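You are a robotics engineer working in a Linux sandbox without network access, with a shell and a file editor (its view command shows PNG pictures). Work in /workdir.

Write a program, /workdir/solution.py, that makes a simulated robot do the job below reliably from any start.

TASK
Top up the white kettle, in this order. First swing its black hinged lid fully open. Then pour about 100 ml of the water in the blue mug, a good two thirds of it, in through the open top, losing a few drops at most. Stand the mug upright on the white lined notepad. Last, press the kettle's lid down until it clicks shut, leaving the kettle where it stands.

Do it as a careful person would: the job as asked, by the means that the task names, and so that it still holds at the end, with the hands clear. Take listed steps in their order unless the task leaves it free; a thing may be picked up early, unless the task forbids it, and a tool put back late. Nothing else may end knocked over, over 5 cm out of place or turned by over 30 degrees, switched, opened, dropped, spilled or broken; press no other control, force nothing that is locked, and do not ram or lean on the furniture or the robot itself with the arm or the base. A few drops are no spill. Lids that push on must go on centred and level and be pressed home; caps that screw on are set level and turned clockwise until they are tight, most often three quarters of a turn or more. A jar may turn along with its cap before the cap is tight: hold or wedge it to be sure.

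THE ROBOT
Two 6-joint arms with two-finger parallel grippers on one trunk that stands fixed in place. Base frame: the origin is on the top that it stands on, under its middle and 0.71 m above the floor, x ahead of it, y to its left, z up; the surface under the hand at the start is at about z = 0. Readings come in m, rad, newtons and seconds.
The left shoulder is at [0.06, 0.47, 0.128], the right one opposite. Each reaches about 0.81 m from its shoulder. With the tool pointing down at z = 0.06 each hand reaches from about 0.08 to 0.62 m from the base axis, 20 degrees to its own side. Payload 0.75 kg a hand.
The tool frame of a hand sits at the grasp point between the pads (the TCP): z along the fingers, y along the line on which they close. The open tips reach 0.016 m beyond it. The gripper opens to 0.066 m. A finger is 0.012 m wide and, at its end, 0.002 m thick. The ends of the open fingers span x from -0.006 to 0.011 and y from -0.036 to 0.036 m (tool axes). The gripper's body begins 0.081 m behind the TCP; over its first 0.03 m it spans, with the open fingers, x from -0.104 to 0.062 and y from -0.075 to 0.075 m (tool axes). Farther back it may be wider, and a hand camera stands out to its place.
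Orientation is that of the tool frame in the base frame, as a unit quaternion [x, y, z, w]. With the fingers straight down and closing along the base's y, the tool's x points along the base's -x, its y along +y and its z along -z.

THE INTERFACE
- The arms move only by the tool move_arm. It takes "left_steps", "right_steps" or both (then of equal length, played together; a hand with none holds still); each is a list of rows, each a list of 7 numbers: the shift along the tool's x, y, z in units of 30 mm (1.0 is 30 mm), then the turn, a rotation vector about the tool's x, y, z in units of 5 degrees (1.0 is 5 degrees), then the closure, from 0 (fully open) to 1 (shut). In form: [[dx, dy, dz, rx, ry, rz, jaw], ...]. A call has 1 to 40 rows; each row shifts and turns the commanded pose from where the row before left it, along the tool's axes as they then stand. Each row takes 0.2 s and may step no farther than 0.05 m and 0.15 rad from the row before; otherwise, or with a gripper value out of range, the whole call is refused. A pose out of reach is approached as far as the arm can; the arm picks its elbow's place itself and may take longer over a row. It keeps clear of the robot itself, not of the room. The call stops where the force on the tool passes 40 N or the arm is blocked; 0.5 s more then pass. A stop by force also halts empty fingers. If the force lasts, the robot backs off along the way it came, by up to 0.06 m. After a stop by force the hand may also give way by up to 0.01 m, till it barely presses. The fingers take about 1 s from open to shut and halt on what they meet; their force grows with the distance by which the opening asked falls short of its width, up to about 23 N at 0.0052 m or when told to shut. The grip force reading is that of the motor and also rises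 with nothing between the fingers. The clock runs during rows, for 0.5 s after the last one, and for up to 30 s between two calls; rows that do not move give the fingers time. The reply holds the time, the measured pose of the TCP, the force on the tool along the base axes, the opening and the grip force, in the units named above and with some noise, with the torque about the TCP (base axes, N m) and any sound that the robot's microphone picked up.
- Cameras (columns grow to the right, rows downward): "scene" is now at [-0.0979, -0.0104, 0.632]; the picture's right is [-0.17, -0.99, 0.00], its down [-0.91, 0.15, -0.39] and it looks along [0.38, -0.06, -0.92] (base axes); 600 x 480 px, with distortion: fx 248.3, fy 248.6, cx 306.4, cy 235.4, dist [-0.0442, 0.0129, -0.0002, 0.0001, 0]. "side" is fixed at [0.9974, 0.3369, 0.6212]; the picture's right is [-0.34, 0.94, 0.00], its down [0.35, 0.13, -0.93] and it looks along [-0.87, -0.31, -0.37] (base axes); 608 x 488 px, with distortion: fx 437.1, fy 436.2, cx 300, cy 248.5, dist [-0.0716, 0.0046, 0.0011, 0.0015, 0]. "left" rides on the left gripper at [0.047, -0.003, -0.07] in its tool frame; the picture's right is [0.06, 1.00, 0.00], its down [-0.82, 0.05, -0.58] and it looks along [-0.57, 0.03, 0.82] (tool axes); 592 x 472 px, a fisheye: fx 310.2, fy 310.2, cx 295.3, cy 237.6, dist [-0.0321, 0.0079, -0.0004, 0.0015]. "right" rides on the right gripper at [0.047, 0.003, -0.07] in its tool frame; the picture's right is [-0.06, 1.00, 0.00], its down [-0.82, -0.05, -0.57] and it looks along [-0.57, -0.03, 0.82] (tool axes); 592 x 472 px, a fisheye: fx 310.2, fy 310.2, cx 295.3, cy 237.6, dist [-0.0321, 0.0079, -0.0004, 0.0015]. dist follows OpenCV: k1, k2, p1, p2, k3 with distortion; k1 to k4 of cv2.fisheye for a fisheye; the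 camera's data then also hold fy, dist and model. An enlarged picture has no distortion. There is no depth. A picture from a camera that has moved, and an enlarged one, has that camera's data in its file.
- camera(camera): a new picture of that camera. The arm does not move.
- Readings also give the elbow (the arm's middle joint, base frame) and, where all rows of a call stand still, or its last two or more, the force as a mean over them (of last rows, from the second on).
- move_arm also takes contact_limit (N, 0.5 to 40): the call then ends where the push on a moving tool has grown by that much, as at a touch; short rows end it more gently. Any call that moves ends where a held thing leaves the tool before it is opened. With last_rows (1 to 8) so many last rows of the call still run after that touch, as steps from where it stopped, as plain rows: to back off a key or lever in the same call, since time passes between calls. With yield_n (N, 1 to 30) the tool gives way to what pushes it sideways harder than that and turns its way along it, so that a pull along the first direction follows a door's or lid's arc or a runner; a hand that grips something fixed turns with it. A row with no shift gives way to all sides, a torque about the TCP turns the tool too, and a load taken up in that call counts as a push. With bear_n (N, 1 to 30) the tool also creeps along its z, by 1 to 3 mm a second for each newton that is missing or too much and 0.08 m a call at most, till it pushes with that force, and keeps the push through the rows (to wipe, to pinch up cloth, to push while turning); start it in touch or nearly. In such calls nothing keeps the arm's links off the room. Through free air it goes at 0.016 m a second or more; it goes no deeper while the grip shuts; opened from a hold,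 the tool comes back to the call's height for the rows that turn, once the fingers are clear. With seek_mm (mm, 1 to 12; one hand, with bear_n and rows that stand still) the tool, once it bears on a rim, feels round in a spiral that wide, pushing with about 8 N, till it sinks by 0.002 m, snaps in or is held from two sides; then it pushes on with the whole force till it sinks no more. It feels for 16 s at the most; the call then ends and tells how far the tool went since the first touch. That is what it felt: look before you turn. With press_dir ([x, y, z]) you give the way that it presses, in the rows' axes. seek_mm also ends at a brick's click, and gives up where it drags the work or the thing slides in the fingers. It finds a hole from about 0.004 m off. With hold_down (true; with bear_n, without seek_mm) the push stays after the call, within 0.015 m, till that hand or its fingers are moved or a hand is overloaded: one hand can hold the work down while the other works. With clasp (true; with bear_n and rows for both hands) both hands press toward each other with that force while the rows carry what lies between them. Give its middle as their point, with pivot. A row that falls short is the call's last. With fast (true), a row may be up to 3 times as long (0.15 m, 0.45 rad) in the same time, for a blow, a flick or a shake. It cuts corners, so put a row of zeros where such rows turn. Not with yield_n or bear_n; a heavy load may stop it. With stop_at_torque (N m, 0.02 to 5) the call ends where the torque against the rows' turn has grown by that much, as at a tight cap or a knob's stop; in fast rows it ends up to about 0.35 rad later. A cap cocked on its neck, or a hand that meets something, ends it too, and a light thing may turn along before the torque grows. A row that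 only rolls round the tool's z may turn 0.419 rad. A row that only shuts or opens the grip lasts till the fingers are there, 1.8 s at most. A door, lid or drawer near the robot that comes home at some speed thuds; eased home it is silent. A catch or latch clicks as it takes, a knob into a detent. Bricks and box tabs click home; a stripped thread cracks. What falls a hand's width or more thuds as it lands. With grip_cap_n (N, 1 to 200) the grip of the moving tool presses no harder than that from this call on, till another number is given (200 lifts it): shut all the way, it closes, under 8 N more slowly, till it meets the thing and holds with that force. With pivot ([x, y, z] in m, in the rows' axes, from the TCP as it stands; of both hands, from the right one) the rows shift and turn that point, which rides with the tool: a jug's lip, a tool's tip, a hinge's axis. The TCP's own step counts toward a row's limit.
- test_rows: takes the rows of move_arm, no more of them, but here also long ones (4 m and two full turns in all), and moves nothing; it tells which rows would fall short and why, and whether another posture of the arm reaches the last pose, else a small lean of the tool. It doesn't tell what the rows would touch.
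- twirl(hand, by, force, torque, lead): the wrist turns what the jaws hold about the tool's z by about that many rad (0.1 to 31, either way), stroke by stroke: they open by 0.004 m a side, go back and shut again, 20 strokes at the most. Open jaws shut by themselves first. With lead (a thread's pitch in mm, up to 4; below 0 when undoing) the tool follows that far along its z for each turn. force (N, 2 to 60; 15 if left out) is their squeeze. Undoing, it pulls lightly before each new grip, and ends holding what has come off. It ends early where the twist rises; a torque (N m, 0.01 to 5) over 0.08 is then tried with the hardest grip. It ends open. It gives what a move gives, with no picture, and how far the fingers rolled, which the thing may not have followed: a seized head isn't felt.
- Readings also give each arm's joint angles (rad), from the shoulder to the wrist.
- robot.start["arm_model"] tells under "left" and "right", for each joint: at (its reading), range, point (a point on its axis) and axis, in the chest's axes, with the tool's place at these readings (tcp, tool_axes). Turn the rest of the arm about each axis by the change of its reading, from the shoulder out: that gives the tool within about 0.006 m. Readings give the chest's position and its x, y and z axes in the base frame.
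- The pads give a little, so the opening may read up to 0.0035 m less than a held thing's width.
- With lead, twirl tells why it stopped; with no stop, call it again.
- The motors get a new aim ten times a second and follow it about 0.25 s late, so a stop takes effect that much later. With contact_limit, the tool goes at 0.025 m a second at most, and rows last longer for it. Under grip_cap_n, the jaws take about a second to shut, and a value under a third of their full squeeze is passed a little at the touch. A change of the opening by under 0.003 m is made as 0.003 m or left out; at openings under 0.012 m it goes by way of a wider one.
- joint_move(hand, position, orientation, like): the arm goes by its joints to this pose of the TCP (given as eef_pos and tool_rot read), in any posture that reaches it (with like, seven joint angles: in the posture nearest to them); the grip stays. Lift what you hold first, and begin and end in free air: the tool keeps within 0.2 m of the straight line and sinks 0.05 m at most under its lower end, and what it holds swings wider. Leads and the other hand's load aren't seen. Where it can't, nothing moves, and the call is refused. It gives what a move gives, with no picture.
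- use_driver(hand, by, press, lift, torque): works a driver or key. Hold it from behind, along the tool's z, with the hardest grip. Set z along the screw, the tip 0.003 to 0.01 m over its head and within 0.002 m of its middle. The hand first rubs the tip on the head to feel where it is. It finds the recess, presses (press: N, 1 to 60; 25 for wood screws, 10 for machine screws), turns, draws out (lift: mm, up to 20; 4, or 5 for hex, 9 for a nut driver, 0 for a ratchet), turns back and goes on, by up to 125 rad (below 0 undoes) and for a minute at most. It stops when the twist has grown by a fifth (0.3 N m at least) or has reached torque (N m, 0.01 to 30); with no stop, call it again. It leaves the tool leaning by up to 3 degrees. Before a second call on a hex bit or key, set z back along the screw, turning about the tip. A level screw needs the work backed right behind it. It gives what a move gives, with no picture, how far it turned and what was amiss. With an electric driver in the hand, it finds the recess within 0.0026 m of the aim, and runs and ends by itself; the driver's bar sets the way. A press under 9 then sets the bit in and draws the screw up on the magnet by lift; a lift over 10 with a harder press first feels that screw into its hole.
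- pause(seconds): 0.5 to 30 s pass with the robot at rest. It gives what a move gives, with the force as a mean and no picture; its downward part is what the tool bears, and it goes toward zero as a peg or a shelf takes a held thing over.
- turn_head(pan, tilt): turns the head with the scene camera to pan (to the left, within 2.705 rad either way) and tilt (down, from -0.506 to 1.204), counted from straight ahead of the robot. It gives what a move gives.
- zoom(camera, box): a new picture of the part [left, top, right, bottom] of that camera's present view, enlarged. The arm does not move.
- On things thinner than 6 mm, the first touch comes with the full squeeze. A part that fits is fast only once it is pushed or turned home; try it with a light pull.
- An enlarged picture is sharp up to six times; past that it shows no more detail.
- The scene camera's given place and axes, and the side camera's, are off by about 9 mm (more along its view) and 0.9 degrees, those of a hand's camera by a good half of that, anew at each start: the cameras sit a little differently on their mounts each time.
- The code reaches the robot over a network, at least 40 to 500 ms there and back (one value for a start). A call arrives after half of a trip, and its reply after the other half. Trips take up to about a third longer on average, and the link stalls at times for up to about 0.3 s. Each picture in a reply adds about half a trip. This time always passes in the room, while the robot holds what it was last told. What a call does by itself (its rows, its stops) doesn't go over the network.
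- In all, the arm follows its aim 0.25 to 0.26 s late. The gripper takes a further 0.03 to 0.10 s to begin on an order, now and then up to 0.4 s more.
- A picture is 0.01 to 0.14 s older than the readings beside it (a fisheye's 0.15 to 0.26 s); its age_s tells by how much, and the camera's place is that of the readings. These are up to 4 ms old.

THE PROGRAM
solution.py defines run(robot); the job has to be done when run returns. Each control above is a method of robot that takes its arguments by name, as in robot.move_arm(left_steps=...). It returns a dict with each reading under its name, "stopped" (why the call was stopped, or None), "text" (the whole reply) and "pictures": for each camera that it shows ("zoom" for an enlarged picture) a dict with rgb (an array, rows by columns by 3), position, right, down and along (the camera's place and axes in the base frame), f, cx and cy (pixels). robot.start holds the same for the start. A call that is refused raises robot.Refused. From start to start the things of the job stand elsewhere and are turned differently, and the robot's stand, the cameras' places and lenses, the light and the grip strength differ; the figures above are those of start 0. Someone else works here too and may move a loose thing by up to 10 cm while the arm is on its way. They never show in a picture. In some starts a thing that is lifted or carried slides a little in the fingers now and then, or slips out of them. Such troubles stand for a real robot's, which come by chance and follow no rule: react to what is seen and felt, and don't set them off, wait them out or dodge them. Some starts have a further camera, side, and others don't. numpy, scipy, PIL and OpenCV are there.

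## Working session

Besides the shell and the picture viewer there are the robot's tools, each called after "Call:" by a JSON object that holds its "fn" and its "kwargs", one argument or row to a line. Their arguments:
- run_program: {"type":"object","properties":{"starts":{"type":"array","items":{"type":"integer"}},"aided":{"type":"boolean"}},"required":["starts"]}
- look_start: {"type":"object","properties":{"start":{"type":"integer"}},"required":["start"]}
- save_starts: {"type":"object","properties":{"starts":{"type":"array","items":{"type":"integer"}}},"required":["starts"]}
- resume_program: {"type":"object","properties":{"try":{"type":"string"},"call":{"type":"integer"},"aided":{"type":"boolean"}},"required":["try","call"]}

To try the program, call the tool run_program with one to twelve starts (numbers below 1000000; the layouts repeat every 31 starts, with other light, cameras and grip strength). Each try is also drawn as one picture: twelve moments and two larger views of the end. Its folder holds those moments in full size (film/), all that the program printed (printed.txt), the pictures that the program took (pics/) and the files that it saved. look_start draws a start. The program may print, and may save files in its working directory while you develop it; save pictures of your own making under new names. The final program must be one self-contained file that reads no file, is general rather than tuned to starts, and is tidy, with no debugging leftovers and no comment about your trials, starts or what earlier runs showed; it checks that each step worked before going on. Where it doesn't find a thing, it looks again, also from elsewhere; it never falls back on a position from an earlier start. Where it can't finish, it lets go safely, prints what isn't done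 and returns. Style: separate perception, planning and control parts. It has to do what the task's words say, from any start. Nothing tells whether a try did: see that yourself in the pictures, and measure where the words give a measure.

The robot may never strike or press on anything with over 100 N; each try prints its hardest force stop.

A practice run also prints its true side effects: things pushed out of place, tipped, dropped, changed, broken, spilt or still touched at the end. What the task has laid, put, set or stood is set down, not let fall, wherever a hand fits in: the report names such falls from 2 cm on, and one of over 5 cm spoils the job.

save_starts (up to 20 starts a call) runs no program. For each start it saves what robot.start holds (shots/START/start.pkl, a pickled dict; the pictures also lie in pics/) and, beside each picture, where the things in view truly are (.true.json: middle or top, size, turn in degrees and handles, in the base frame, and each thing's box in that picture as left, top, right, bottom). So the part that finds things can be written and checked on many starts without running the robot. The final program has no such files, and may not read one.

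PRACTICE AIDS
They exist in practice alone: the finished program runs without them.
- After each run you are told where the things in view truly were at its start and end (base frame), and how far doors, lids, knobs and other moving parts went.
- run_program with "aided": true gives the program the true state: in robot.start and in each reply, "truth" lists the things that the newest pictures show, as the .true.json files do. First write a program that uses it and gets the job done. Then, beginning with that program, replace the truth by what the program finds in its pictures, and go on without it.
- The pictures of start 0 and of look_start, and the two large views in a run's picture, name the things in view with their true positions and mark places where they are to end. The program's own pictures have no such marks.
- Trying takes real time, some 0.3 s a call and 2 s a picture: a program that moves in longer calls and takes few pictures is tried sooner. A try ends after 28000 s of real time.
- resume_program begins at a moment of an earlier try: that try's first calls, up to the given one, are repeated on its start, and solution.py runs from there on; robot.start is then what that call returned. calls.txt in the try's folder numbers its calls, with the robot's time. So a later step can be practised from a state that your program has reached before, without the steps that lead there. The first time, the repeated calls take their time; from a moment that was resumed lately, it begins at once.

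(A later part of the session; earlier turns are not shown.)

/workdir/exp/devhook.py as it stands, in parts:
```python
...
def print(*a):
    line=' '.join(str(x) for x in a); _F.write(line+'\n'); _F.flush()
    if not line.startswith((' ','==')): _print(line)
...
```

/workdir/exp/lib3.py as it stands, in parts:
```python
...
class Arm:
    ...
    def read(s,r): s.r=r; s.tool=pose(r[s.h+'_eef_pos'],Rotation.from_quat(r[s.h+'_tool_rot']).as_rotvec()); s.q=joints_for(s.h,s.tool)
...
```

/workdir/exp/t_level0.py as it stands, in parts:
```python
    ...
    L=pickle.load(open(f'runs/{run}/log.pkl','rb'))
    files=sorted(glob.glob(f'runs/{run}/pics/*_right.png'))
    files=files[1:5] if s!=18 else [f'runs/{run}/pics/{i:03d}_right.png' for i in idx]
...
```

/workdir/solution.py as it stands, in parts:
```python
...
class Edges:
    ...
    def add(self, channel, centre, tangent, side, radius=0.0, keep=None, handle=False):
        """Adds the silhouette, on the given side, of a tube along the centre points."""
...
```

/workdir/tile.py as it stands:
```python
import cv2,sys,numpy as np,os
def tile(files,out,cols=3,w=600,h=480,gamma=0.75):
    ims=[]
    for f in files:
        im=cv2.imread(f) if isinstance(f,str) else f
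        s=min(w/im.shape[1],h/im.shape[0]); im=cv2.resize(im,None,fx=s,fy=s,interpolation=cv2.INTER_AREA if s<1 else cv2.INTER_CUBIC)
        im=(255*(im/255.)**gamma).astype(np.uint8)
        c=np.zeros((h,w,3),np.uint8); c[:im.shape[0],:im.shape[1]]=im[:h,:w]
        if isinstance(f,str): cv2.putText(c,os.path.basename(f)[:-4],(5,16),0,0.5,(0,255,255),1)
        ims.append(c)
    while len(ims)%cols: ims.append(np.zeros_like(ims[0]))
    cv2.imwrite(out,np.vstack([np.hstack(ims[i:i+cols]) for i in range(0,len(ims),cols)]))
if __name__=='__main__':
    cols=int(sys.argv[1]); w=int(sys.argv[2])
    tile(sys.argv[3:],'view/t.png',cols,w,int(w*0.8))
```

Call:
{"fn": "run_program", "kwargs": {
  "starts": [137,139,141,142,144,146,147,148,149,151,164,183]
}}

```text
start 137: the program ran to its end; ended at 162 s after 93 calls; force stops 0; side effects: none; picture: runs/038_start137/film.png
truly, at the start (base frame, m): kettle lid middle [0.28, 0.019, 0.199], turned to -0.0 degrees (shut 0.0, open 82.0); mug middle [0.082, -0.212, 0.048], turned -138.0 degrees; kettle middle [0.308, 0.011, 0.098], turned -14.0 degrees; scribble pad middle [0.285, -0.224, 0.005], turned -89.0 degrees; grey twin marker middle [0.324, 0.426, 0.011], turned -88.0 degrees; wooden pen tray middle [0.285, -0.45, 0.012], turned 0.0 degrees; short grey twin marker cap middle [0.26, 0.424, 0.011], turned 92.0 degrees; frosted gel pen middle [0.3, 0.481, 0.004], turned -97.0 degrees; blue gel pen middle [0.29, 0.414, 0.009], turned -89.0 degrees; white gel pen middle [0.286, 0.456, 0.004], turned -90.0 degrees; long grey twin marker cap middle [0.363, 0.427, 0.012], turned -88.0 degrees; black charcoal pencil middle [0.308, 0.441, 0.004], turned -88.0 degrees; red twin marker middle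 [0.323, 0.432, 0.005], turned -88.0 degrees; white gel pen cap middle [0.34, 0.456, 0.004], turned -90.0 degrees; blue gel pen cap middle [0.35, 0.416, 0.009], turned -89.0 degrees; red gel pen middle [0.293, 0.42, 0.004], turned -88.0 degrees
truly, at the end (base frame, m): kettle lid middle [0.28, 0.018, 0.199], turned to -0.0 degrees (shut 0.0, open 82.0); mug middle [0.28, -0.208, 0.058], turned 118.0 degrees; kettle middle [0.307, 0.011, 0.098], turned -13.0 degrees; scribble pad middle [0.285, -0.224, 0.005], turned -89.0 degrees; grey twin marker middle [0.324, 0.426, 0.011], turned -88.0 degrees; wooden pen tray middle [0.285, -0.45, 0.012], turned 0.0 degrees; short grey twin marker cap middle [0.26, 0.424, 0.011], turned 92.0 degrees; frosted gel pen middle [0.3, 0.481, 0.004], turned -97.0 degrees; blue gel pen middle [0.29, 0.414, 0.009], turned -89.0 degrees; white gel pen middle [0.286, 0.456, 0.004], turned -90.0 degrees; long grey twin marker cap middle [0.363, 0.427, 0.012], turned -88.0 degrees; black charcoal pencil middle [0.308, 0.441, 0.004], turned -88.0 degrees; red twin marker middle [0.323, 0.432, 0.005], turned -88.0 degrees; white gel pen cap middle [0.34, 0.456, 0.004], turned -90.0 degrees; blue gel pen cap middle [0.35, 0.416, 0.009], turned -89.0 degrees; red gel pen middle [0.293, 0.42, 0.004], turned -88.0 degrees
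truly, parts that move: kettle lid turns from 0 (shut) to 82 (open) degrees: -0 at the start, -0 to 82 on the way, -0 at the end; kettle switch turns from 0 (shut) to 14 (open) degrees: -0 at the start, -0 to -0 on the way, 0 at the end; right table drawer slides from 0 (shut) to 280 (open) mm: 0 at the start, 0 to 0 on the way, 0 at the end
poured about 103 of 138 ml
Done.

start 139: the program ran to its end; ended at 220 s after 120 calls; force stops 0; side effects: none; picture: runs/038_start139/film.png
truly, at the start (base frame, m): kettle lid middle [0.38, 0.08, 0.199], turned to -0.0 degrees (shut 0.0, open 82.0); mug middle [0.144, 0.015, 0.048], turned 96.0 degrees; kettle middle [0.407, 0.07, 0.098], turned -20.0 degrees; scribble pad middle [0.39, -0.256, 0.005], turned -1.0 degrees; grey twin marker middle [0.324, 0.426, 0.011], turned -88.0 degrees; wooden pen tray middle [0.285, -0.45, 0.012], turned 0.0 degrees; short grey twin marker cap middle [0.26, 0.424, 0.011], turned 92.0 degrees; frosted gel pen middle [0.3, 0.481, 0.004], turned -97.0 degrees; blue gel pen middle [0.29, 0.414, 0.009], turned -89.0 degrees; white gel pen middle [0.286, 0.456, 0.004], turned -90.0 degrees; long grey twin marker cap middle [0.363, 0.427, 0.012], turned -88.0 degrees; black charcoal pencil middle [0.308, 0.441, 0.004], turned -88.0 degrees; red twin marker middle [0.323, 0.432, 0.005], turned -88.0 degrees; white gel pen cap middle [0.34, 0.456, 0.004], turned -90.0 degrees; blue gel pen cap middle [0.35, 0.416, 0.009], turned -89.0 degrees; red gel pen middle [0.293, 0.42, 0.004], turned -88.0 degrees
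truly, at the end (base frame, m): kettle lid middle [0.38, 0.08, 0.199], turned to -0.0 degrees (shut 0.0, open 82.0); mug middle [0.398, -0.235, 0.058], turned 81.0 degrees; kettle middle [0.407, 0.07, 0.098], turned -20.0 degrees; scribble pad middle [0.39, -0.256, 0.005], turned -1.0 degrees; wooden pen tray middle [0.285, -0.45, 0.012], turned 0.0 degrees; grey twin marker middle [0.324, 0.426, 0.011], turned -88.0 degrees; short grey twin marker cap middle [0.26, 0.424, 0.011], turned 92.0 degrees; blue gel pen middle [0.29, 0.414, 0.009], turned -89.0 degrees; frosted gel pen middle [0.3, 0.481, 0.004], turned -97.0 degrees; white gel pen middle [0.286, 0.456, 0.004], turned -90.0 degrees; black charcoal pencil middle [0.308, 0.441, 0.004], turned -88.0 degrees; long grey twin marker cap middle [0.363, 0.427, 0.012], turned -88.0 degrees; red twin marker middle [0.323, 0.432, 0.005], turned -88.0 degrees; white gel pen cap middle [0.34, 0.456, 0.004], turned -90.0 degrees; blue gel pen cap middle [0.35, 0.416, 0.009], turned -89.0 degrees; red gel pen middle [0.293, 0.42, 0.004], turned -88.0 degrees
truly, parts that move: kettle lid turns from 0 (shut) to 82 (open) degrees: -0 at the start, -0 to 81.9 on the way, -0 at the end; kettle switch turns from 0 (shut) to 14 (open) degrees: -0 at the start, -0 to -0 on the way, 0 at the end; right table drawer slides from 0 (shut) to 280 (open) mm: 0 at the start, 0 to 0 on the way, 0 at the end
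poured about 98 of 135 ml
Done.

start 141: the program ran to its end; ended at 192 s after 97 calls; force stops 0; side effects: none; picture: runs/038_start141/film.png
truly, at the start (base frame, m): kettle lid middle [0.179, 0.111, 0.199], turned to -0.0 degrees (shut 0.0, open 82.0); mug middle [0.008, -0.211, 0.048], turned -153.0 degrees; kettle middle [0.207, 0.116, 0.098], turned 10.0 degrees; scribble pad middle [0.202, -0.246, 0.005], turned -172.0 degrees; grey twin marker middle [0.324, 0.426, 0.011], turned -88.0 degrees; wooden pen tray middle [0.285, -0.45, 0.012], turned 0.0 degrees; short grey twin marker cap middle [0.26, 0.424, 0.011], turned 92.0 degrees; blue gel pen middle [0.29, 0.414, 0.009], turned -89.0 degrees; frosted gel pen middle [0.3, 0.481, 0.004], turned -97.0 degrees; white gel pen middle [0.286, 0.456, 0.004], turned -90.0 degrees; long grey twin marker cap middle [0.363, 0.427, 0.012], turned -88.0 degrees; black charcoal pencil middle [0.308, 0.441, 0.004], turned -88.0 degrees; red twin marker middle [0.323, 0.432, 0.005], turned -88.0 degrees; white gel pen cap middle [0.34, 0.456, 0.004], turned -90.0 degrees; blue gel pen cap middle [0.35, 0.416, 0.009], turned -89.0 degrees; red gel pen middle [0.293, 0.42, 0.004], turned -88.0 degrees
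truly, at the end (base frame, m): kettle lid middle [0.177, 0.11, 0.199], turned to -0.0 degrees (shut 0.0, open 82.0); mug middle [0.209, -0.228, 0.058], turned 117.0 degrees; kettle middle [0.205, 0.115, 0.098], turned 12.0 degrees; scribble pad middle [0.202, -0.246, 0.005], turned -172.0 degrees; grey twin marker middle [0.324, 0.426, 0.011], turned -88.0 degrees; short grey twin marker cap middle [0.26, 0.424, 0.011], turned 92.0 degrees; frosted gel pen middle [0.3, 0.481, 0.004], turned -97.0 degrees; long grey twin marker cap middle [0.363, 0.427, 0.012], turned -88.0 degrees; blue gel pen middle [0.29, 0.414, 0.009], turned -89.0 degrees; white gel pen middle [0.286, 0.456, 0.004], turned -90.0 degrees; black charcoal pencil middle [0.308, 0.441, 0.004], turned -88.0 degrees; red twin marker middle [0.323, 0.432, 0.005], turned -88.0 degrees; white gel pen cap middle [0.34, 0.456, 0.004], turned -90.0 degrees; blue gel pen cap middle [0.35, 0.416, 0.009], turned -89.0 degrees; red gel pen middle [0.293, 0.42, 0.004], turned -88.0 degrees; short red twin marker cap middle [0.258, 0.43, 0.004], turned 92.0 degrees
truly, parts that move: kettle lid turns from 0 (shut) to 82 (open) degrees: -0 at the start, -0 to 82 on the way, -0 at the end; kettle switch turns from 0 (shut) to 14 (open) degrees: -0 at the start, -0 to -0 on the way, 0 at the end; right table drawer slides from 0 (shut) to 280 (open) mm: 0 at the start, 0 to 0 on the way, 0 at the end
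poured about 101 of 137 ml
Done.

start 142: the program ran to its end; ended at 179 s after 95 calls; force stops 0; side effects: none; picture: runs/038_start142/film.png
truly, at the start (base frame, m): kettle lid middle [0.294, -0.059, 0.199], turned to -0.0 degrees (shut 0.0, open 82.0); mug middle [0.101, -0.148, 0.048], turned -124.0 degrees; kettle middle [0.294, -0.031, 0.098], turned 89.0 degrees; scribble pad middle [0.367, -0.27, 0.005], turned 169.0 degrees; thick black marker middle [0.332, 0.503, 0.008], turned -97.0 degrees; long double marker cap middle [0.302, 0.483, 0.006], turned 81.0 degrees; broad pen nib middle [0.276, 0.466, 0.004], turned to 0.0 degrees (shut 0.0, open 2.0); grey twin-tip pen middle [0.337, 0.456, 0.004], turned -100.0 degrees; peach gel pen middle [0.346, 0.465, 0.005], turned -99.0 degrees; black sign pen middle [0.357, 0.439, 0.005], turned -99.0 degrees; black double marker middle [0.367, 0.472, 0.005], turned -99.0 degrees; black brush pen middle [0.373, 0.484, 0.005], turned -98.0 degrees; olive gel pen middle [0.333, 0.529, 0.004], turned -94.0 degrees; wooden pen tray middle [0.285, -0.55, 0.012], turned 0.0 degrees; frosted gel pen middle [0.3, 0.381, 0.004], turned -97.0 degrees; grey rollerball pen middle [0.334, 0.565, 0.005], turned -92.0 degrees
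truly, at the end (base frame, m): kettle lid middle [0.293, -0.058, 0.199], turned to -0.0 degrees (shut 0.0, open 82.0); mug middle [0.372, -0.28, 0.058], turned -40.0 degrees; kettle middle [0.294, -0.03, 0.098], turned 89.0 degrees; scribble pad middle [0.367, -0.27, 0.005], turned 169.0 degrees; thick black marker middle [0.332, 0.503, 0.008], turned -97.0 degrees; long double marker cap middle [0.302, 0.483, 0.006], turned 81.0 degrees; broad pen nib middle [0.276, 0.466, 0.004], turned to 0.0 degrees (shut 0.0, open 2.0); grey twin-tip pen middle [0.337, 0.456, 0.004], turned -100.0 degrees; peach gel pen middle [0.346, 0.465, 0.005], turned -99.0 degrees; black sign pen middle [0.357, 0.439, 0.005], turned -99.0 degrees; black double marker middle [0.367, 0.472, 0.005], turned -99.0 degrees; olive gel pen middle [0.333, 0.529, 0.004], turned -94.0 degrees; black brush pen middle [0.373, 0.484, 0.005], turned -98.0 degrees; wooden pen tray middle [0.285, -0.55, 0.012], turned 0.0 degrees; frosted gel pen middle [0.3, 0.381, 0.004], turned -97.0 degrees; grey rollerball pen middle [0.334, 0.565, 0.005], turned -92.0 degrees
truly, parts that move: kettle lid turns from 0 (shut) to 82 (open) degrees: -0 at the start, -0 to 82 on the way, -0 at the end; broad pen nib turns from 0 (shut) to 2 (open) degrees: 0 at the start, 0 to 0 on the way, 0 at the end; kettle switch turns from 0 (shut) to 14 (open) degrees: -0 at the start, -0 to -0 on the way, 0 at the end; right table drawer slides from 0 (shut) to 280 (open) mm: 0 at the start, 0 to 0 on the way, 0 at the end
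poured about 103 of 138 ml
Done.

start 144: the program ran to its end; ended at 189 s after 96 calls; force stops 0; side effects: none; picture: runs/038_start144/film.png
truly, at the start (base frame, m): kettle lid middle [0.312, 0.013, 0.199], turned to -0.0 degrees (shut 0.0, open 82.0); mug middle [0.105, -0.226, 0.048], turned -114.0 degrees; kettle middle [0.318, 0.041, 0.098], turned 80.0 degrees; scribble pad middle [0.319, -0.269, 0.005], turned -118.0 degrees; wooden pen tray middle [0.285, -0.5, 0.012], turned 0.0 degrees; frosted gel pen middle [0.3, 0.431, 0.004], turned -97.0 degrees; black sign pen middle [0.357, 0.489, 0.005], turned -99.0 degrees; grey twin-tip pen middle [0.337, 0.506, 0.004], turned -100.0 degrees; broad pen nib middle [0.276, 0.516, 0.004], turned to 0.0 degrees (shut 0.0, open 2.0); long double marker cap middle [0.302, 0.533, 0.006], turned 81.0 degrees; peach gel pen middle [0.346, 0.515, 0.005], turned -99.0 degrees; grey twin marker middle [0.324, 0.376, 0.011], turned -88.0 degrees; white gel pen middle [0.286, 0.406, 0.004], turned -90.0 degrees; white gel pen cap middle [0.34, 0.406, 0.004], turned -90.0 degrees; thick black marker middle [0.332, 0.553, 0.008], turned -97.0 degrees; black double marker middle [0.367, 0.522, 0.005], turned -99.0 degrees
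truly, at the end (base frame, m): kettle lid middle [0.311, 0.014, 0.199], turned to -0.0 degrees (shut 0.0, open 82.0); mug middle [0.336, -0.277, 0.058], turned -40.0 degrees; kettle middle [0.317, 0.041, 0.098], turned 80.0 degrees; scribble pad middle [0.319, -0.269, 0.005], turned -118.0 degrees; black sign pen middle [0.357, 0.489, 0.005], turned -99.0 degrees; grey twin-tip pen middle [0.337, 0.506, 0.004], turned -100.0 degrees; frosted gel pen middle [0.3, 0.431, 0.004], turned -97.0 degrees; long double marker cap middle [0.302, 0.533, 0.006], turned 81.0 degrees; broad pen nib middle [0.276, 0.516, 0.004], turned to 0.0 degrees (shut 0.0, open 2.0); peach gel pen middle [0.346, 0.515, 0.005], turned -99.0 degrees; thick black marker middle [0.332, 0.553, 0.008], turned -97.0 degrees; wooden pen tray middle [0.285, -0.5, 0.012], turned 0.0 degrees; black double marker middle [0.367, 0.522, 0.005], turned -99.0 degrees; grey twin marker middle [0.324, 0.376, 0.011], turned -88.0 degrees; white gel pen middle [0.286, 0.406, 0.004], turned -90.0 degrees; black brush pen middle [0.373, 0.534, 0.005], turned -98.0 degrees
truly, parts that move: kettle lid turns from 0 (shut) to 82 (open) degrees: -0 at the start, -0 to 82 on the way, -0 at the end; broad pen nib turns from 0 (shut) to 2 (open) degrees: 0 at the start, 0 to 0 on the way, 0 at the end; kettle switch turns from 0 (shut) to 14 (open) degrees: -0 at the start, -0 to -0 on the way, 0 at the end; right table drawer slides from 0 (shut) to 280 (open) mm: 0 at the start, 0 to 0 on the way, 0 at the end
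poured about 93 of 138 ml
Done.

start 146: the program ran to its end; ended at 209 s after 100 calls; force stops 0; side effects: none; picture: runs/038_start146/film.png
truly, at the start (base frame, m): kettle lid middle [0.219, -0.012, 0.199], turned to -0.0 degrees (shut 0.0, open 82.0); mug middle [0.068, -0.214, 0.048], turned -46.0 degrees; kettle middle [0.238, 0.008, 0.098], turned 47.0 degrees; scribble pad middle [0.269, -0.346, 0.005], turned -7.0 degrees; thick black marker middle [0.332, 0.503, 0.008], turned -97.0 degrees; long double marker cap middle [0.302, 0.483, 0.006], turned 81.0 degrees; broad pen nib middle [0.276, 0.466, 0.004], turned to 0.0 degrees (shut 0.0, open 2.0); grey twin-tip pen middle [0.337, 0.456, 0.004], turned -100.0 degrees; peach gel pen middle [0.346, 0.465, 0.005], turned -99.0 degrees; black sign pen middle [0.357, 0.439, 0.005], turned -99.0 degrees; black double marker middle [0.367, 0.472, 0.005], turned -99.0 degrees; olive gel pen middle [0.333, 0.529, 0.004], turned -94.0 degrees; black brush pen middle [0.373, 0.484, 0.005], turned -98.0 degrees; frosted gel pen middle [0.3, 0.381, 0.004], turned -97.0 degrees; grey rollerball pen middle [0.334, 0.565, 0.005], turned -92.0 degrees; aqua click pen middle [0.399, 0.506, 0.005], turned -104.0 degrees
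truly, at the end (base frame, m): kettle lid middle [0.22, -0.011, 0.199], turned to -0.0 degrees (shut 0.0, open 82.0); mug middle [0.263, -0.348, 0.058], turned -161.0 degrees; kettle middle [0.239, 0.009, 0.098], turned 47.0 degrees; scribble pad middle [0.269, -0.346, 0.005], turned -7.0 degrees; long double marker cap middle [0.302, 0.483, 0.006], turned 81.0 degrees; thick black marker middle [0.332, 0.503, 0.008], turned -97.0 degrees; broad pen nib middle [0.276, 0.466, 0.004], turned to 0.0 degrees (shut 0.0, open 2.0); grey twin-tip pen middle [0.337, 0.456, 0.004], turned -100.0 degrees; peach gel pen middle [0.346, 0.465, 0.005], turned -99.0 degrees; black sign pen middle [0.357, 0.439, 0.005], turned -99.0 degrees; black double marker middle [0.367, 0.472, 0.005], turned -99.0 degrees; black brush pen middle [0.373, 0.484, 0.005], turned -98.0 degrees; olive gel pen middle [0.333, 0.529, 0.004], turned -94.0 degrees; frosted gel pen middle [0.3, 0.381, 0.004], turned -97.0 degrees; wooden pen tray middle [0.285, -0.55, 0.012], turned 0.0 degrees; grey rollerball pen middle [0.334, 0.565, 0.005], turned -92.0 degrees
truly, parts that move: kettle lid turns from 0 (shut) to 82 (open) degrees: -0 at the start, -0 to 82 on the way, -0 at the end; broad pen nib turns from 0 (shut) to 2 (open) degrees: 0 at the start, 0 to 0 on the way, 0 at the end; kettle switch turns from 0 (shut) to 14 (open) degrees: -0 at the start, -0 to -0 on the way, 0 at the end; right table drawer slides from 0 (shut) to 280 (open) mm: 0 at the start, 0 to 0 on the way, 0 at the end
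poured about 98 of 137 ml
Done.

start 147: the program ran to its end; ended at 164 s after 92 calls; force stops 0; side effects: none; picture: runs/038_start147/film.png
truly, at the start (base frame, m): kettle lid middle [0.229, 0.049, 0.199], turned to -0.0 degrees (shut 0.0, open 82.0); mug middle [0.052, -0.217, 0.048], turned 105.0 degrees; kettle middle [0.257, 0.043, 0.098], turned -10.0 degrees; scribble pad middle [0.204, -0.175, 0.005], turned -92.0 degrees; grey twin marker middle [0.324, 0.426, 0.011], turned -88.0 degrees; wooden pen tray middle [0.285, -0.45, 0.012], turned 0.0 degrees; short grey twin marker cap middle [0.26, 0.424, 0.011], turned 92.0 degrees; frosted gel pen middle [0.3, 0.481, 0.004], turned -97.0 degrees; blue gel pen middle [0.29, 0.414, 0.009], turned -89.0 degrees; white gel pen middle [0.286, 0.456, 0.004], turned -90.0 degrees; long grey twin marker cap middle [0.363, 0.427, 0.012], turned -88.0 degrees; black charcoal pencil middle [0.308, 0.441, 0.004], turned -88.0 degrees; red twin marker middle [0.323, 0.432, 0.005], turned -88.0 degrees; white gel pen cap middle [0.34, 0.456, 0.004], turned -90.0 degrees; blue gel pen cap middle [0.35, 0.416, 0.009], turned -89.0 degrees; red gel pen middle [0.293, 0.42, 0.004], turned -88.0 degrees
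truly, at the end (base frame, m): kettle lid middle [0.229, 0.048, 0.199], turned to -0.0 degrees (shut 0.0, open 82.0); mug middle [0.209, -0.158, 0.058], turned 99.0 degrees; kettle middle [0.256, 0.042, 0.098], turned -10.0 degrees; scribble pad middle [0.204, -0.175, 0.005], turned -92.0 degrees; grey twin marker middle [0.324, 0.426, 0.011], turned -88.0 degrees; wooden pen tray middle [0.285, -0.45, 0.012], turned 0.0 degrees; short grey twin marker cap middle [0.26, 0.424, 0.011], turned 92.0 degrees; frosted gel pen middle [0.3, 0.481, 0.004], turned -97.0 degrees; blue gel pen middle [0.29, 0.414, 0.009], turned -89.0 degrees; white gel pen middle [0.286, 0.456, 0.004], turned -90.0 degrees; long grey twin marker cap middle [0.363, 0.427, 0.012], turned -88.0 degrees; black charcoal pencil middle [0.308, 0.441, 0.004], turned -88.0 degrees; red twin marker middle [0.323, 0.432, 0.005], turned -88.0 degrees; white gel pen cap middle [0.34, 0.456, 0.004], turned -90.0 degrees; blue gel pen cap middle [0.35, 0.416, 0.009], turned -89.0 degrees; red gel pen middle [0.293, 0.42, 0.004], turned -88.0 degrees
truly, parts that move: kettle lid turns from 0 (shut) to 82 (open) degrees: -0 at the start, -0 to 82 on the way, -0 at the end; kettle switch turns from 0 (shut) to 14 (open) degrees: -0 at the start, -0 to -0 on the way, 0 at the end; right table drawer slides from 0 (shut) to 280 (open) mm: 0 at the start, 0 to 0 on the way, 0 at the end
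poured about 103 of 137 ml
Done.

start 148: the program ran to its end; ended at 201 s after 96 calls; force stops 0; side effects: none; picture: runs/038_start148/film.png
truly, at the start (base frame, m): kettle lid middle [0.235, 0.059, 0.199], turned to -0.0 degrees (shut 0.0, open 82.0); mug middle [0.016, -0.202, 0.048], turned -145.0 degrees; kettle middle [0.234, 0.087, 0.098], turned 94.0 degrees; scribble pad middle [0.208, -0.222, 0.005], turned 117.0 degrees; grey twin marker middle [0.324, 0.426, 0.011], turned -88.0 degrees; wooden pen tray middle [0.285, -0.45, 0.012], turned 0.0 degrees; short grey twin marker cap middle [0.26, 0.424, 0.011], turned 92.0 degrees; frosted gel pen middle [0.3, 0.481, 0.004], turned -97.0 degrees; blue gel pen middle [0.29, 0.414, 0.009], turned -89.0 degrees; white gel pen middle [0.286, 0.456, 0.004], turned -90.0 degrees; long grey twin marker cap middle [0.363, 0.427, 0.012], turned -88.0 degrees; black charcoal pencil middle [0.308, 0.441, 0.004], turned -88.0 degrees; red twin marker middle [0.323, 0.432, 0.005], turned -88.0 degrees; white gel pen cap middle [0.34, 0.456, 0.004], turned -90.0 degrees; blue gel pen cap middle [0.35, 0.416, 0.009], turned -89.0 degrees; red gel pen middle [0.293, 0.42, 0.004], turned -88.0 degrees
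truly, at the end (base frame, m): kettle lid middle [0.235, 0.06, 0.199], turned to -0.0 degrees (shut 0.0, open 82.0); mug middle [0.227, -0.219, 0.058], turned -19.0 degrees; kettle middle [0.234, 0.088, 0.098], turned 93.0 degrees; scribble pad middle [0.208, -0.222, 0.005], turned 117.0 degrees; grey twin marker middle [0.324, 0.426, 0.011], turned -88.0 degrees; short grey twin marker cap middle [0.26, 0.424, 0.011], turned 92.0 degrees; long grey twin marker cap middle [0.363, 0.427, 0.012], turned -88.0 degrees; blue gel pen middle [0.29, 0.414, 0.009], turned -89.0 degrees; frosted gel pen middle [0.3, 0.481, 0.004], turned -97.0 degrees; black charcoal pencil middle [0.308, 0.441, 0.004], turned -88.0 degrees; white gel pen middle [0.286, 0.456, 0.004], turned -90.0 degrees; blue gel pen cap middle [0.35, 0.416, 0.009], turned -89.0 degrees; wooden pen tray middle [0.285, -0.45, 0.012], turned 0.0 degrees; red gel pen middle [0.293, 0.42, 0.004], turned -88.0 degrees; dark sketching pencil middle [0.319, 0.409, 0.004], turned -90.0 degrees; black fine liner middle [0.321, 0.401, 0.004], turned -90.0 degrees
truly, parts that move: kettle lid turns from 0 (shut) to 82 (open) degrees: -0 at the start, -0 to 82 on the way, -0 at the end; kettle switch turns from 0 (shut) to 14 (open) degrees: -0 at the start, -0 to -0 on the way, 0 at the end; right table drawer slides from 0 (shut) to 280 (open) mm: 0 at the start, 0 to 0 on the way, 0 at the end
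poured about 102 of 138 ml
Done.

start 149: the program ran to its end; ended at 180 s after 97 calls; force stops 0; side effects: none; picture: runs/038_start149/film.png
truly, at the start (base frame, m): kettle lid middle [0.245, 0.004, 0.199], turned to -0.0 degrees (shut 0.0, open 82.0); mug middle [0.111, -0.225, 0.048], turned -131.0 degrees; kettle middle [0.235, 0.03, 0.098], turned 112.0 degrees; scribble pad middle [0.339, -0.242, 0.005], turned 74.0 degrees; grey twin marker middle [0.324, 0.426, 0.011], turned -88.0 degrees; wooden pen tray middle [0.285, -0.45, 0.012], turned 0.0 degrees; short grey twin marker cap middle [0.26, 0.424, 0.011], turned 92.0 degrees; frosted gel pen middle [0.3, 0.481, 0.004], turned -97.0 degrees; blue gel pen middle [0.29, 0.414, 0.009], turned -89.0 degrees; white gel pen middle [0.286, 0.456, 0.004], turned -90.0 degrees; long grey twin marker cap middle [0.363, 0.427, 0.012], turned -88.0 degrees; black charcoal pencil middle [0.308, 0.441, 0.004], turned -88.0 degrees; red twin marker middle [0.323, 0.432, 0.005], turned -88.0 degrees; white gel pen cap middle [0.34, 0.456, 0.004], turned -90.0 degrees; blue gel pen cap middle [0.35, 0.416, 0.009], turned -89.0 degrees; red gel pen middle [0.293, 0.42, 0.004], turned -88.0 degrees
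truly, at the end (base frame, m): kettle lid middle [0.245, 0.005, 0.199], turned to -0.0 degrees (shut 0.0, open 82.0); mug middle [0.328, -0.253, 0.058], turned -120.0 degrees; kettle middle [0.236, 0.031, 0.098], turned 111.0 degrees; scribble pad middle [0.339, -0.242, 0.005], turned 74.0 degrees; grey twin marker middle [0.324, 0.426, 0.011], turned -88.0 degrees; short grey twin marker cap middle [0.26, 0.424, 0.011], turned 92.0 degrees; frosted gel pen middle [0.3, 0.481, 0.004], turned -97.0 degrees; blue gel pen middle [0.29, 0.414, 0.009], turned -89.0 degrees; white gel pen middle [0.286, 0.456, 0.004], turned -90.0 degrees; black charcoal pencil middle [0.308, 0.441, 0.004], turned -88.0 degrees; long grey twin marker cap middle [0.363, 0.427, 0.012], turned -88.0 degrees; red twin marker middle [0.323, 0.432, 0.005], turned -88.0 degrees; white gel pen cap middle [0.34, 0.456, 0.004], turned -90.0 degrees; blue gel pen cap middle [0.35, 0.416, 0.009], turned -89.0 degrees; red gel pen middle [0.293, 0.42, 0.004], turned -88.0 degrees; short red twin marker cap middle [0.258, 0.43, 0.004], turned 92.0 degrees
truly, parts that move: kettle lid turns from 0 (shut) to 82 (open) degrees: -0 at the start, -0 to 82 on the way, -0 at the end; kettle switch turns from 0 (shut) to 14 (open) degrees: -0 at the start, -0 to -0 on the way, 0 at the end; right table drawer slides from 0 (shut) to 280 (open) mm: 0 at the start, 0 to 0 on the way, 0 at the end
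poured about 108 of 135 ml
Done.

start 151: the program ran to its end; ended at 184 s after 95 calls; force stops 0; side effects: none; picture: runs/038_start151/film.png
truly, at the start (base frame, m): kettle lid middle [0.241, 0.003, 0.199], turned to -0.0 degrees (shut 0.0, open 82.0); mug middle [-0.026, -0.178, 0.048], turned -140.0 degrees; kettle middle [0.215, -0.007, 0.098], turned -159.0 degrees; scribble pad middle [0.202, -0.262, 0.005], turned 166.0 degrees; grey twin marker middle [0.324, 0.426, 0.011], turned -88.0 degrees; short grey twin marker cap middle [0.26, 0.423, 0.011], turned 92.0 degrees; frosted gel pen middle [0.3, 0.481, 0.004], turned -97.0 degrees; blue gel pen middle [0.291, 0.414, 0.009], turned -89.0 degrees; white gel pen middle [0.286, 0.456, 0.004], turned -90.0 degrees; long grey twin marker cap middle [0.363, 0.427, 0.012], turned -88.0 degrees; black charcoal pencil middle [0.308, 0.441, 0.004], turned -88.0 degrees; red twin marker middle [0.323, 0.432, 0.005], turned -88.0 degrees; white gel pen cap middle [0.34, 0.456, 0.004], turned -90.0 degrees; blue gel pen cap middle [0.35, 0.415, 0.009], turned -89.0 degrees; red gel pen middle [0.293, 0.42, 0.004], turned -88.0 degrees; short red twin marker cap middle [0.258, 0.43, 0.004], turned 92.0 degrees
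truly, at the end (base frame, m): kettle lid middle [0.241, 0.003, 0.199], turned to -0.0 degrees (shut 0.0, open 82.0); mug middle [0.223, -0.251, 0.058], turned 34.0 degrees; kettle middle [0.215, -0.007, 0.098], turned -158.0 degrees; scribble pad middle [0.202, -0.262, 0.005], turned 166.0 degrees; grey twin marker middle [0.324, 0.426, 0.011], turned -88.0 degrees; short grey twin marker cap middle [0.26, 0.423, 0.011], turned 92.0 degrees; frosted gel pen middle [0.3, 0.481, 0.004], turned -97.0 degrees; blue gel pen middle [0.291, 0.414, 0.009], turned -89.0 degrees; wooden pen tray middle [0.285, -0.45, 0.012], turned 0.0 degrees; white gel pen middle [0.286, 0.456, 0.004], turned -90.0 degrees; long grey twin marker cap middle [0.363, 0.427, 0.012], turned -88.0 degrees; black charcoal pencil middle [0.308, 0.441, 0.004], turned -88.0 degrees; red twin marker middle [0.323, 0.432, 0.005], turned -88.0 degrees; white gel pen cap middle [0.34, 0.456, 0.004], turned -90.0 degrees; blue gel pen cap middle [0.35, 0.415, 0.009], turned -89.0 degrees; red gel pen middle [0.293, 0.42, 0.004], turned -88.0 degrees
truly, parts that move: kettle lid turns from 0 (shut) to 82 (open) degrees: -0 at the start, -0 to 82 on the way, -0 at the end; kettle switch turns from 0 (shut) to 14 (open) degrees: -0 at the start, -0 to -0 on the way, 0 at the end; right table drawer slides from 0 (shut) to 280 (open) mm: 0 at the start, 0 to 0 on the way, 0 at the end
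poured about 100 of 138 ml
Done.

start 164: the program ran to its end; ended at 330 s after 148 calls; force stops 0; side effects: none; picture: runs/038_start164/film.png
truly, at the start (base frame, m): kettle lid middle [0.445, 0.039, 0.199], turned to -0.0 degrees (shut 0.0, open 82.0); mug middle [0.107, -0.168, 0.048], turned 157.0 degrees; kettle middle [0.453, 0.012, 0.098], turned -72.0 degrees; scribble pad middle [0.329, -0.28, 0.005], turned 42.0 degrees; thick black marker middle [0.332, 0.503, 0.008], turned -97.0 degrees; long double marker cap middle [0.302, 0.483, 0.006], turned 81.0 degrees; broad pen nib middle [0.276, 0.466, 0.004], turned to 0.0 degrees (shut 0.0, open 2.0); grey twin-tip pen middle [0.337, 0.456, 0.004], turned -100.0 degrees; peach gel pen middle [0.346, 0.465, 0.005], turned -99.0 degrees; black double marker middle [0.367, 0.472, 0.005], turned -99.0 degrees; black sign pen middle [0.357, 0.439, 0.005], turned -99.0 degrees; olive gel pen middle [0.333, 0.529, 0.004], turned -94.0 degrees; black brush pen middle [0.373, 0.484, 0.005], turned -98.0 degrees; wooden pen tray middle [0.285, -0.55, 0.012], turned 0.0 degrees; grey rollerball pen middle [0.334, 0.565, 0.005], turned -92.0 degrees; frosted gel pen middle [0.3, 0.381, 0.004], turned -97.0 degrees
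truly, at the end (base frame, m): kettle lid middle [0.444, 0.037, 0.199], turned to -0.0 degrees (shut 0.0, open 82.0); mug middle [0.349, -0.282, 0.058], turned -16.0 degrees; kettle middle [0.452, 0.01, 0.098], turned -73.0 degrees; scribble pad middle [0.329, -0.28, 0.005], turned 42.0 degrees; long double marker cap middle [0.302, 0.483, 0.006], turned 81.0 degrees; thick black marker middle [0.332, 0.503, 0.008], turned -97.0 degrees; wooden pen tray middle [0.285, -0.55, 0.012], turned 0.0 degrees; grey twin-tip pen middle [0.337, 0.456, 0.004], turned -100.0 degrees; peach gel pen middle [0.346, 0.465, 0.005], turned -99.0 degrees; black sign pen middle [0.357, 0.439, 0.005], turned -99.0 degrees; black double marker middle [0.367, 0.472, 0.005], turned -99.0 degrees; olive gel pen middle [0.333, 0.529, 0.004], turned -94.0 degrees; black brush pen middle [0.373, 0.484, 0.005], turned -98.0 degrees; frosted gel pen middle [0.3, 0.381, 0.004], turned -97.0 degrees; grey rollerball pen middle [0.334, 0.565, 0.005], turned -92.0 degrees; white gel pen middle [0.286, 0.356, 0.004], turned -90.0 degrees
truly, parts that move: kettle lid turns from 0 (shut) to 82 (open) degrees: -0 at the start, -0 to 82 on the way, -0 at the end; broad pen nib turns from 0 (shut) to 2 (open) degrees: 0 at the start, 0 to 0 on the way, 0 at the end; kettle switch turns from 0 (shut) to 14 (open) degrees: -0 at the start, -0 to -0 on the way, 0 at the end; right table drawer slides from 0 (shut) to 280 (open) mm: 0 at the start, 0 to 0 on the way, 0 at the end
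poured about 102 of 136 ml
Done.

start 183: the program ran to its end; ended at 284 s after 152 calls; force stops 0; side effects: none; picture: runs/038_start183/film.png
truly, at the start (base frame, m): kettle lid middle [0.239, 0.084, 0.199], turned to -0.0 degrees (shut 0.0, open 82.0); mug middle [0.15, -0.154, 0.048], turned 5.0 degrees; kettle middle [0.211, 0.083, 0.098], turned -176.0 degrees; scribble pad middle [0.416, -0.241, 0.005], turned 114.0 degrees; grey twin marker middle [0.324, 0.426, 0.011], turned -88.0 degrees; wooden pen tray middle [0.285, -0.45, 0.012], turned 0.0 degrees; short grey twin marker cap middle [0.26, 0.424, 0.011], turned 92.0 degrees; frosted gel pen middle [0.3, 0.481, 0.004], turned -97.0 degrees; blue gel pen middle [0.29, 0.414, 0.009], turned -89.0 degrees; white gel pen middle [0.286, 0.456, 0.004], turned -90.0 degrees; long grey twin marker cap middle [0.363, 0.427, 0.012], turned -88.0 degrees; black charcoal pencil middle [0.308, 0.441, 0.004], turned -88.0 degrees; red twin marker middle [0.323, 0.432, 0.005], turned -88.0 degrees; white gel pen cap middle [0.34, 0.456, 0.004], turned -90.0 degrees; blue gel pen cap middle [0.35, 0.416, 0.009], turned -89.0 degrees; red gel pen middle [0.293, 0.42, 0.004], turned -88.0 degrees
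truly, at the end (base frame, m): kettle lid middle [0.237, 0.084, 0.199], turned to -0.0 degrees (shut 0.0, open 82.0); mug middle [0.431, -0.232, 0.058], turned 34.0 degrees; kettle middle [0.209, 0.082, 0.098], turned -175.0 degrees; scribble pad middle [0.416, -0.241, 0.005], turned 114.0 degrees; grey twin marker middle [0.324, 0.426, 0.011], turned -88.0 degrees; short grey twin marker cap middle [0.26, 0.424, 0.011], turned 92.0 degrees; blue gel pen middle [0.29, 0.414, 0.009], turned -89.0 degrees; frosted gel pen middle [0.3, 0.481, 0.004], turned -97.0 degrees; long grey twin marker cap middle [0.363, 0.427, 0.012], turned -88.0 degrees; white gel pen middle [0.286, 0.456, 0.004], turned -90.0 degrees; black charcoal pencil middle [0.308, 0.441, 0.004], turned -88.0 degrees; red twin marker middle [0.323, 0.432, 0.005], turned -88.0 degrees; blue gel pen cap middle [0.35, 0.416, 0.009], turned -89.0 degrees; red gel pen middle [0.293, 0.42, 0.004], turned -88.0 degrees; wooden pen tray middle [0.285, -0.45, 0.012], turned 0.0 degrees; dark sketching pencil middle [0.319, 0.409, 0.004], turned -90.0 degrees
truly, parts that move: kettle lid turns from 0 (shut) to 82 (open) degrees: -0 at the start, -0 to 82 on the way, -0 at the end; kettle switch turns from 0 (shut) to 14 (open) degrees: -0 at the start, -0 to -0 on the way, 0 at the end; right table drawer slides from 0 (shut) to 280 (open) mm: 0 at the start, 0 to 0 on the way, 0 at the end
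poured about 101 of 136 ml
Done.
```

```bash
cd /workdir && cat exp/drops.py; python exp/drops.py 038; cp view/t.png view/d38.png; python - <<'EOF'
import numpy as np
R={138:((.227,-.242,-180),(.243,-.255,-72)),134:((.372,-.426,27),(.349,-.432,-91)),135:((.332,-.34,-99),(.333,-.326,131)),136:((.491,-.355,140),(.496,-.368,2)),
137:((.28,-.208,118),(.285,-.224,-89)),139:((.398,-.235,81),(.39,-.256,-1)),141:((.209,-.228,117),(.202,-.246,-172)),142:((.372,-.28,-40),(.367,-.27,169)),144:((.336,-.277,-40),(.319,-.269,-118)),146:((.263,-.348,-161),(.269,-.346,-7)),147:((.209,-.158,99),(.204,-.175,-92)),148:((.227,-.219,-19),(.208,-.222,117)),149:((.328,-.253,-120),(.339,-.242,74)),151:((.223,-.251,34),(.202,-.262,166)),164:((.349,-.282,-16),(.329,-.28,42)),183:((.431,-.232,34),(.416,-.241,114))}
print({k:round(1000*float(np.hypot(m[0]-.019*np.cos(np.radians(m[2]))-p[0],m[1]-.019*np.sin(np.radians(m[2]))-p[1]))) for k,(m,p) in R.items()})
EOF
for s in 144 149; do ls runs/038_start$s/pics/*right.png | sed 's/.*\///; s/_right.png//' | tr '\n' ' '; echo; done
```

```text
"""before/after difference of the scene camera's film, for drops on the table"""
import glob,cv2,numpy as np,sys
runs=[r for pat in sys.argv[1:] for r in sorted(glob.glob('runs/'+pat+'*'))]
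ims=[]
for r in runs:
    fs=sorted(glob.glob(r+'/film/*.png'))
    b=cv2.imread(fs[-1]).astype(np.float32)
    cands=[cv2.imread(f).astype(np.float32) for f in fs[1:4]]
    a=min(cands,key=lambda a:np.abs(a-b).mean())
    d=cv2.GaussianBlur((b-a*np.median(b)/np.median(a)).mean(2),(0,0),0.7)
    im=np.clip(128+10*d,0,255).astype(np.uint8)[70:290,130:430]
    im=cv2.cvtColor(im,cv2.COLOR_GRAY2BGR); cv2.putText(im,r[5:],(3,14),0,0.5,(0,255,255),1); ims.append(im)
n=6
while len(ims)%n: ims.append(ims[0]*0)
cv2.imwrite('view/t.png',np.vstack([np.hstack(ims[i:i+n]) for i in range(0,len(ims),n)]))
{138: 13, 134: 7, 135: 5, 136: 10, 137: 4, 139: 6, 141: 16, 142: 10, 144: 5, 146: 13, 147: 8, 148: 9, 149: 6, 151: 5, 164: 4, 183: 2}
000 037 039 042 045 047 052 053 056 060 065 073 076 085 089 090 
000 037 039 043 045 048 053 054 056 061 066 074 077 086 090 091 
```

View /workdir/view/d38.png

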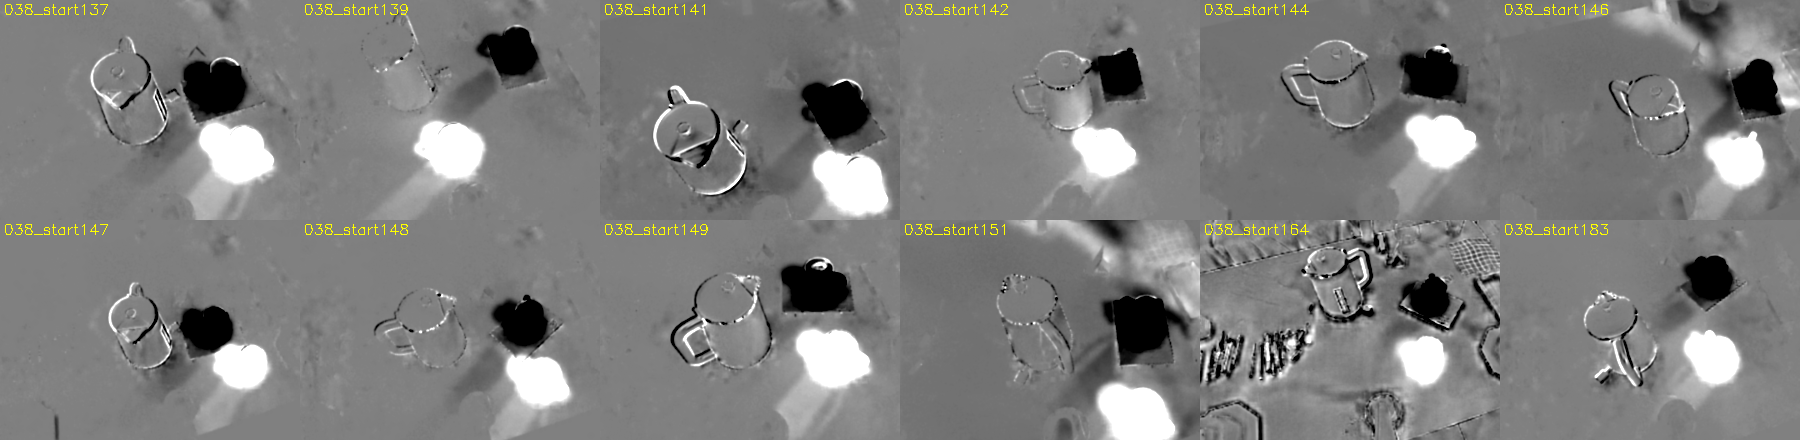

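```bash
cd /workdir && A=runs/038_start144/pics; B=runs/038_start149/pics; C=runs/038_start164; python tile.py 4 420 $A/052_right.png $A/065_right.png $A/076_right.png $(ls $C/pics/*zoom.png | tail -3 | head -1) $B/053_right.png $B/066_right.png $B/077_right.png $(ls $C/film/*.png | tail -1)
```

```text
(no output)
```

View /workdir/view/t.png

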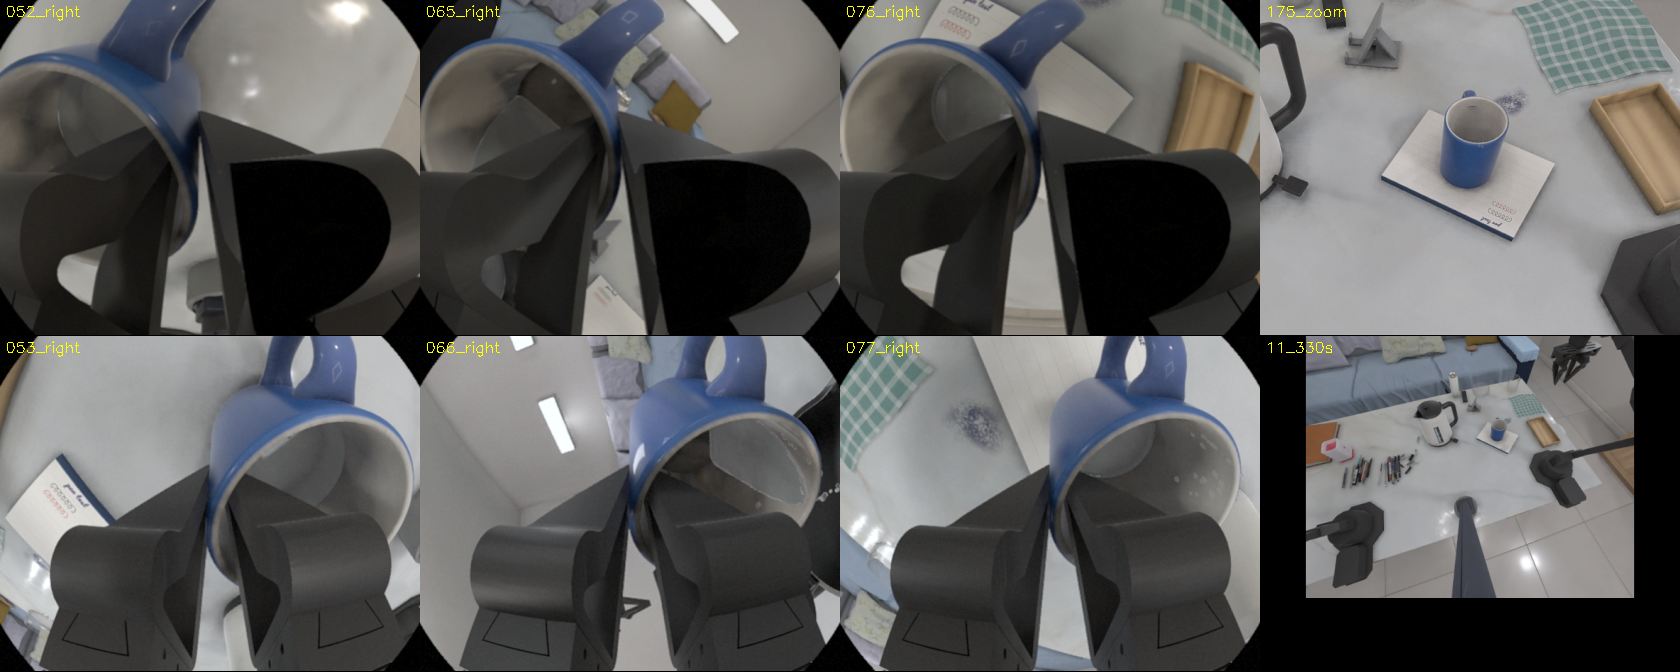

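```bash
cd /workdir && cmp solution.py cand_037.py && echo same; head -30 solution.py; grep -n "print(\|open(\|import " solution.py; grep -n -i "start [0-9]\|trial\|debug\|todo\|earlier run\|layout" solution.py; python - <<'EOF'
import ast,re,collections
src=open('solution.py').read(); t=ast.parse(src)
names=set()
for n in ast.walk(t):
    if isinstance(n,(ast.FunctionDef,ast.ClassDef)): names.add(n.name)
    if isinstance(n,ast.Name) and isinstance(n.ctx,ast.Store): names.add(n.id)
    if isinstance(n,ast.Attribute) and isinstance(n.ctx,ast.Store): names.add(n.attr)
    if isinstance(n,ast.alias): names.add(n.asname or n.name)
c=collections.Counter(re.findall(r'[A-Za-z_]\w*',src))
print('used once:',[n for n in sorted(names) if c[n]<2])
EOF
```

```text
same
"""Tops up the kettle: opens its lid, pours 100 ml from the mug, stands the mug on the notepad and shuts the lid.

The things are found by fitting their outlines to pictures; the same fits show up the errors of the arms and
cameras. The lid is swung by its knob. The mug is pinched by its wall, and is tipped as far as its measured fill asks.
"""
import copy

import cv2
import numpy as np
from scipy.ndimage import distance_transform_edt, uniform_filter1d
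from scipy.sparse import csr_matrix
from scipy.sparse.csgraph import dijkstra
from scipy.spatial.distance import cdist
from scipy.spatial.transform import Rotation

# =====================================================================================
# Geometry. A pose is a 4 x 4 matrix; most helpers also take stacks of them.
# =====================================================================================

X, Y, Z = np.eye(3)
DEG = np.pi / 180


def unit(v):
    return v / (np.linalg.norm(v, axis=-1, keepdims=True) + 1e-12)


def wrap(angle):
    return (angle + np.pi) % (2 * np.pi) - np.pi

6:import copy
8:import cv2
9:import numpy as np
10:from scipy.ndimage import distance_transform_edt, uniform_filter1d
11:from scipy.sparse import csr_matrix
12:from scipy.sparse.csgraph import dijkstra
13:from scipy.spatial.distance import cdist
14:from scipy.spatial.transform import Rotation
1887:                print(f"poured about {self.water_at_first - self.water:.0f} of {self.water_at_first:.0f} ml")
1960:            print(f"{step.__name__}: {hitch}")
1973:            print("Not done: " + ", ".join(name for name, _ in steps[number:]))
1975:    print("Done.")
787:        guess, trials = place(self.state), self.state + 1e-5 * np.eye(len(self.state))
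788:        slope = difference(guess, view.pose @ inverse(view.camera(trials)) @ place(trials)).T / 1e-5
used once: ['run']
```

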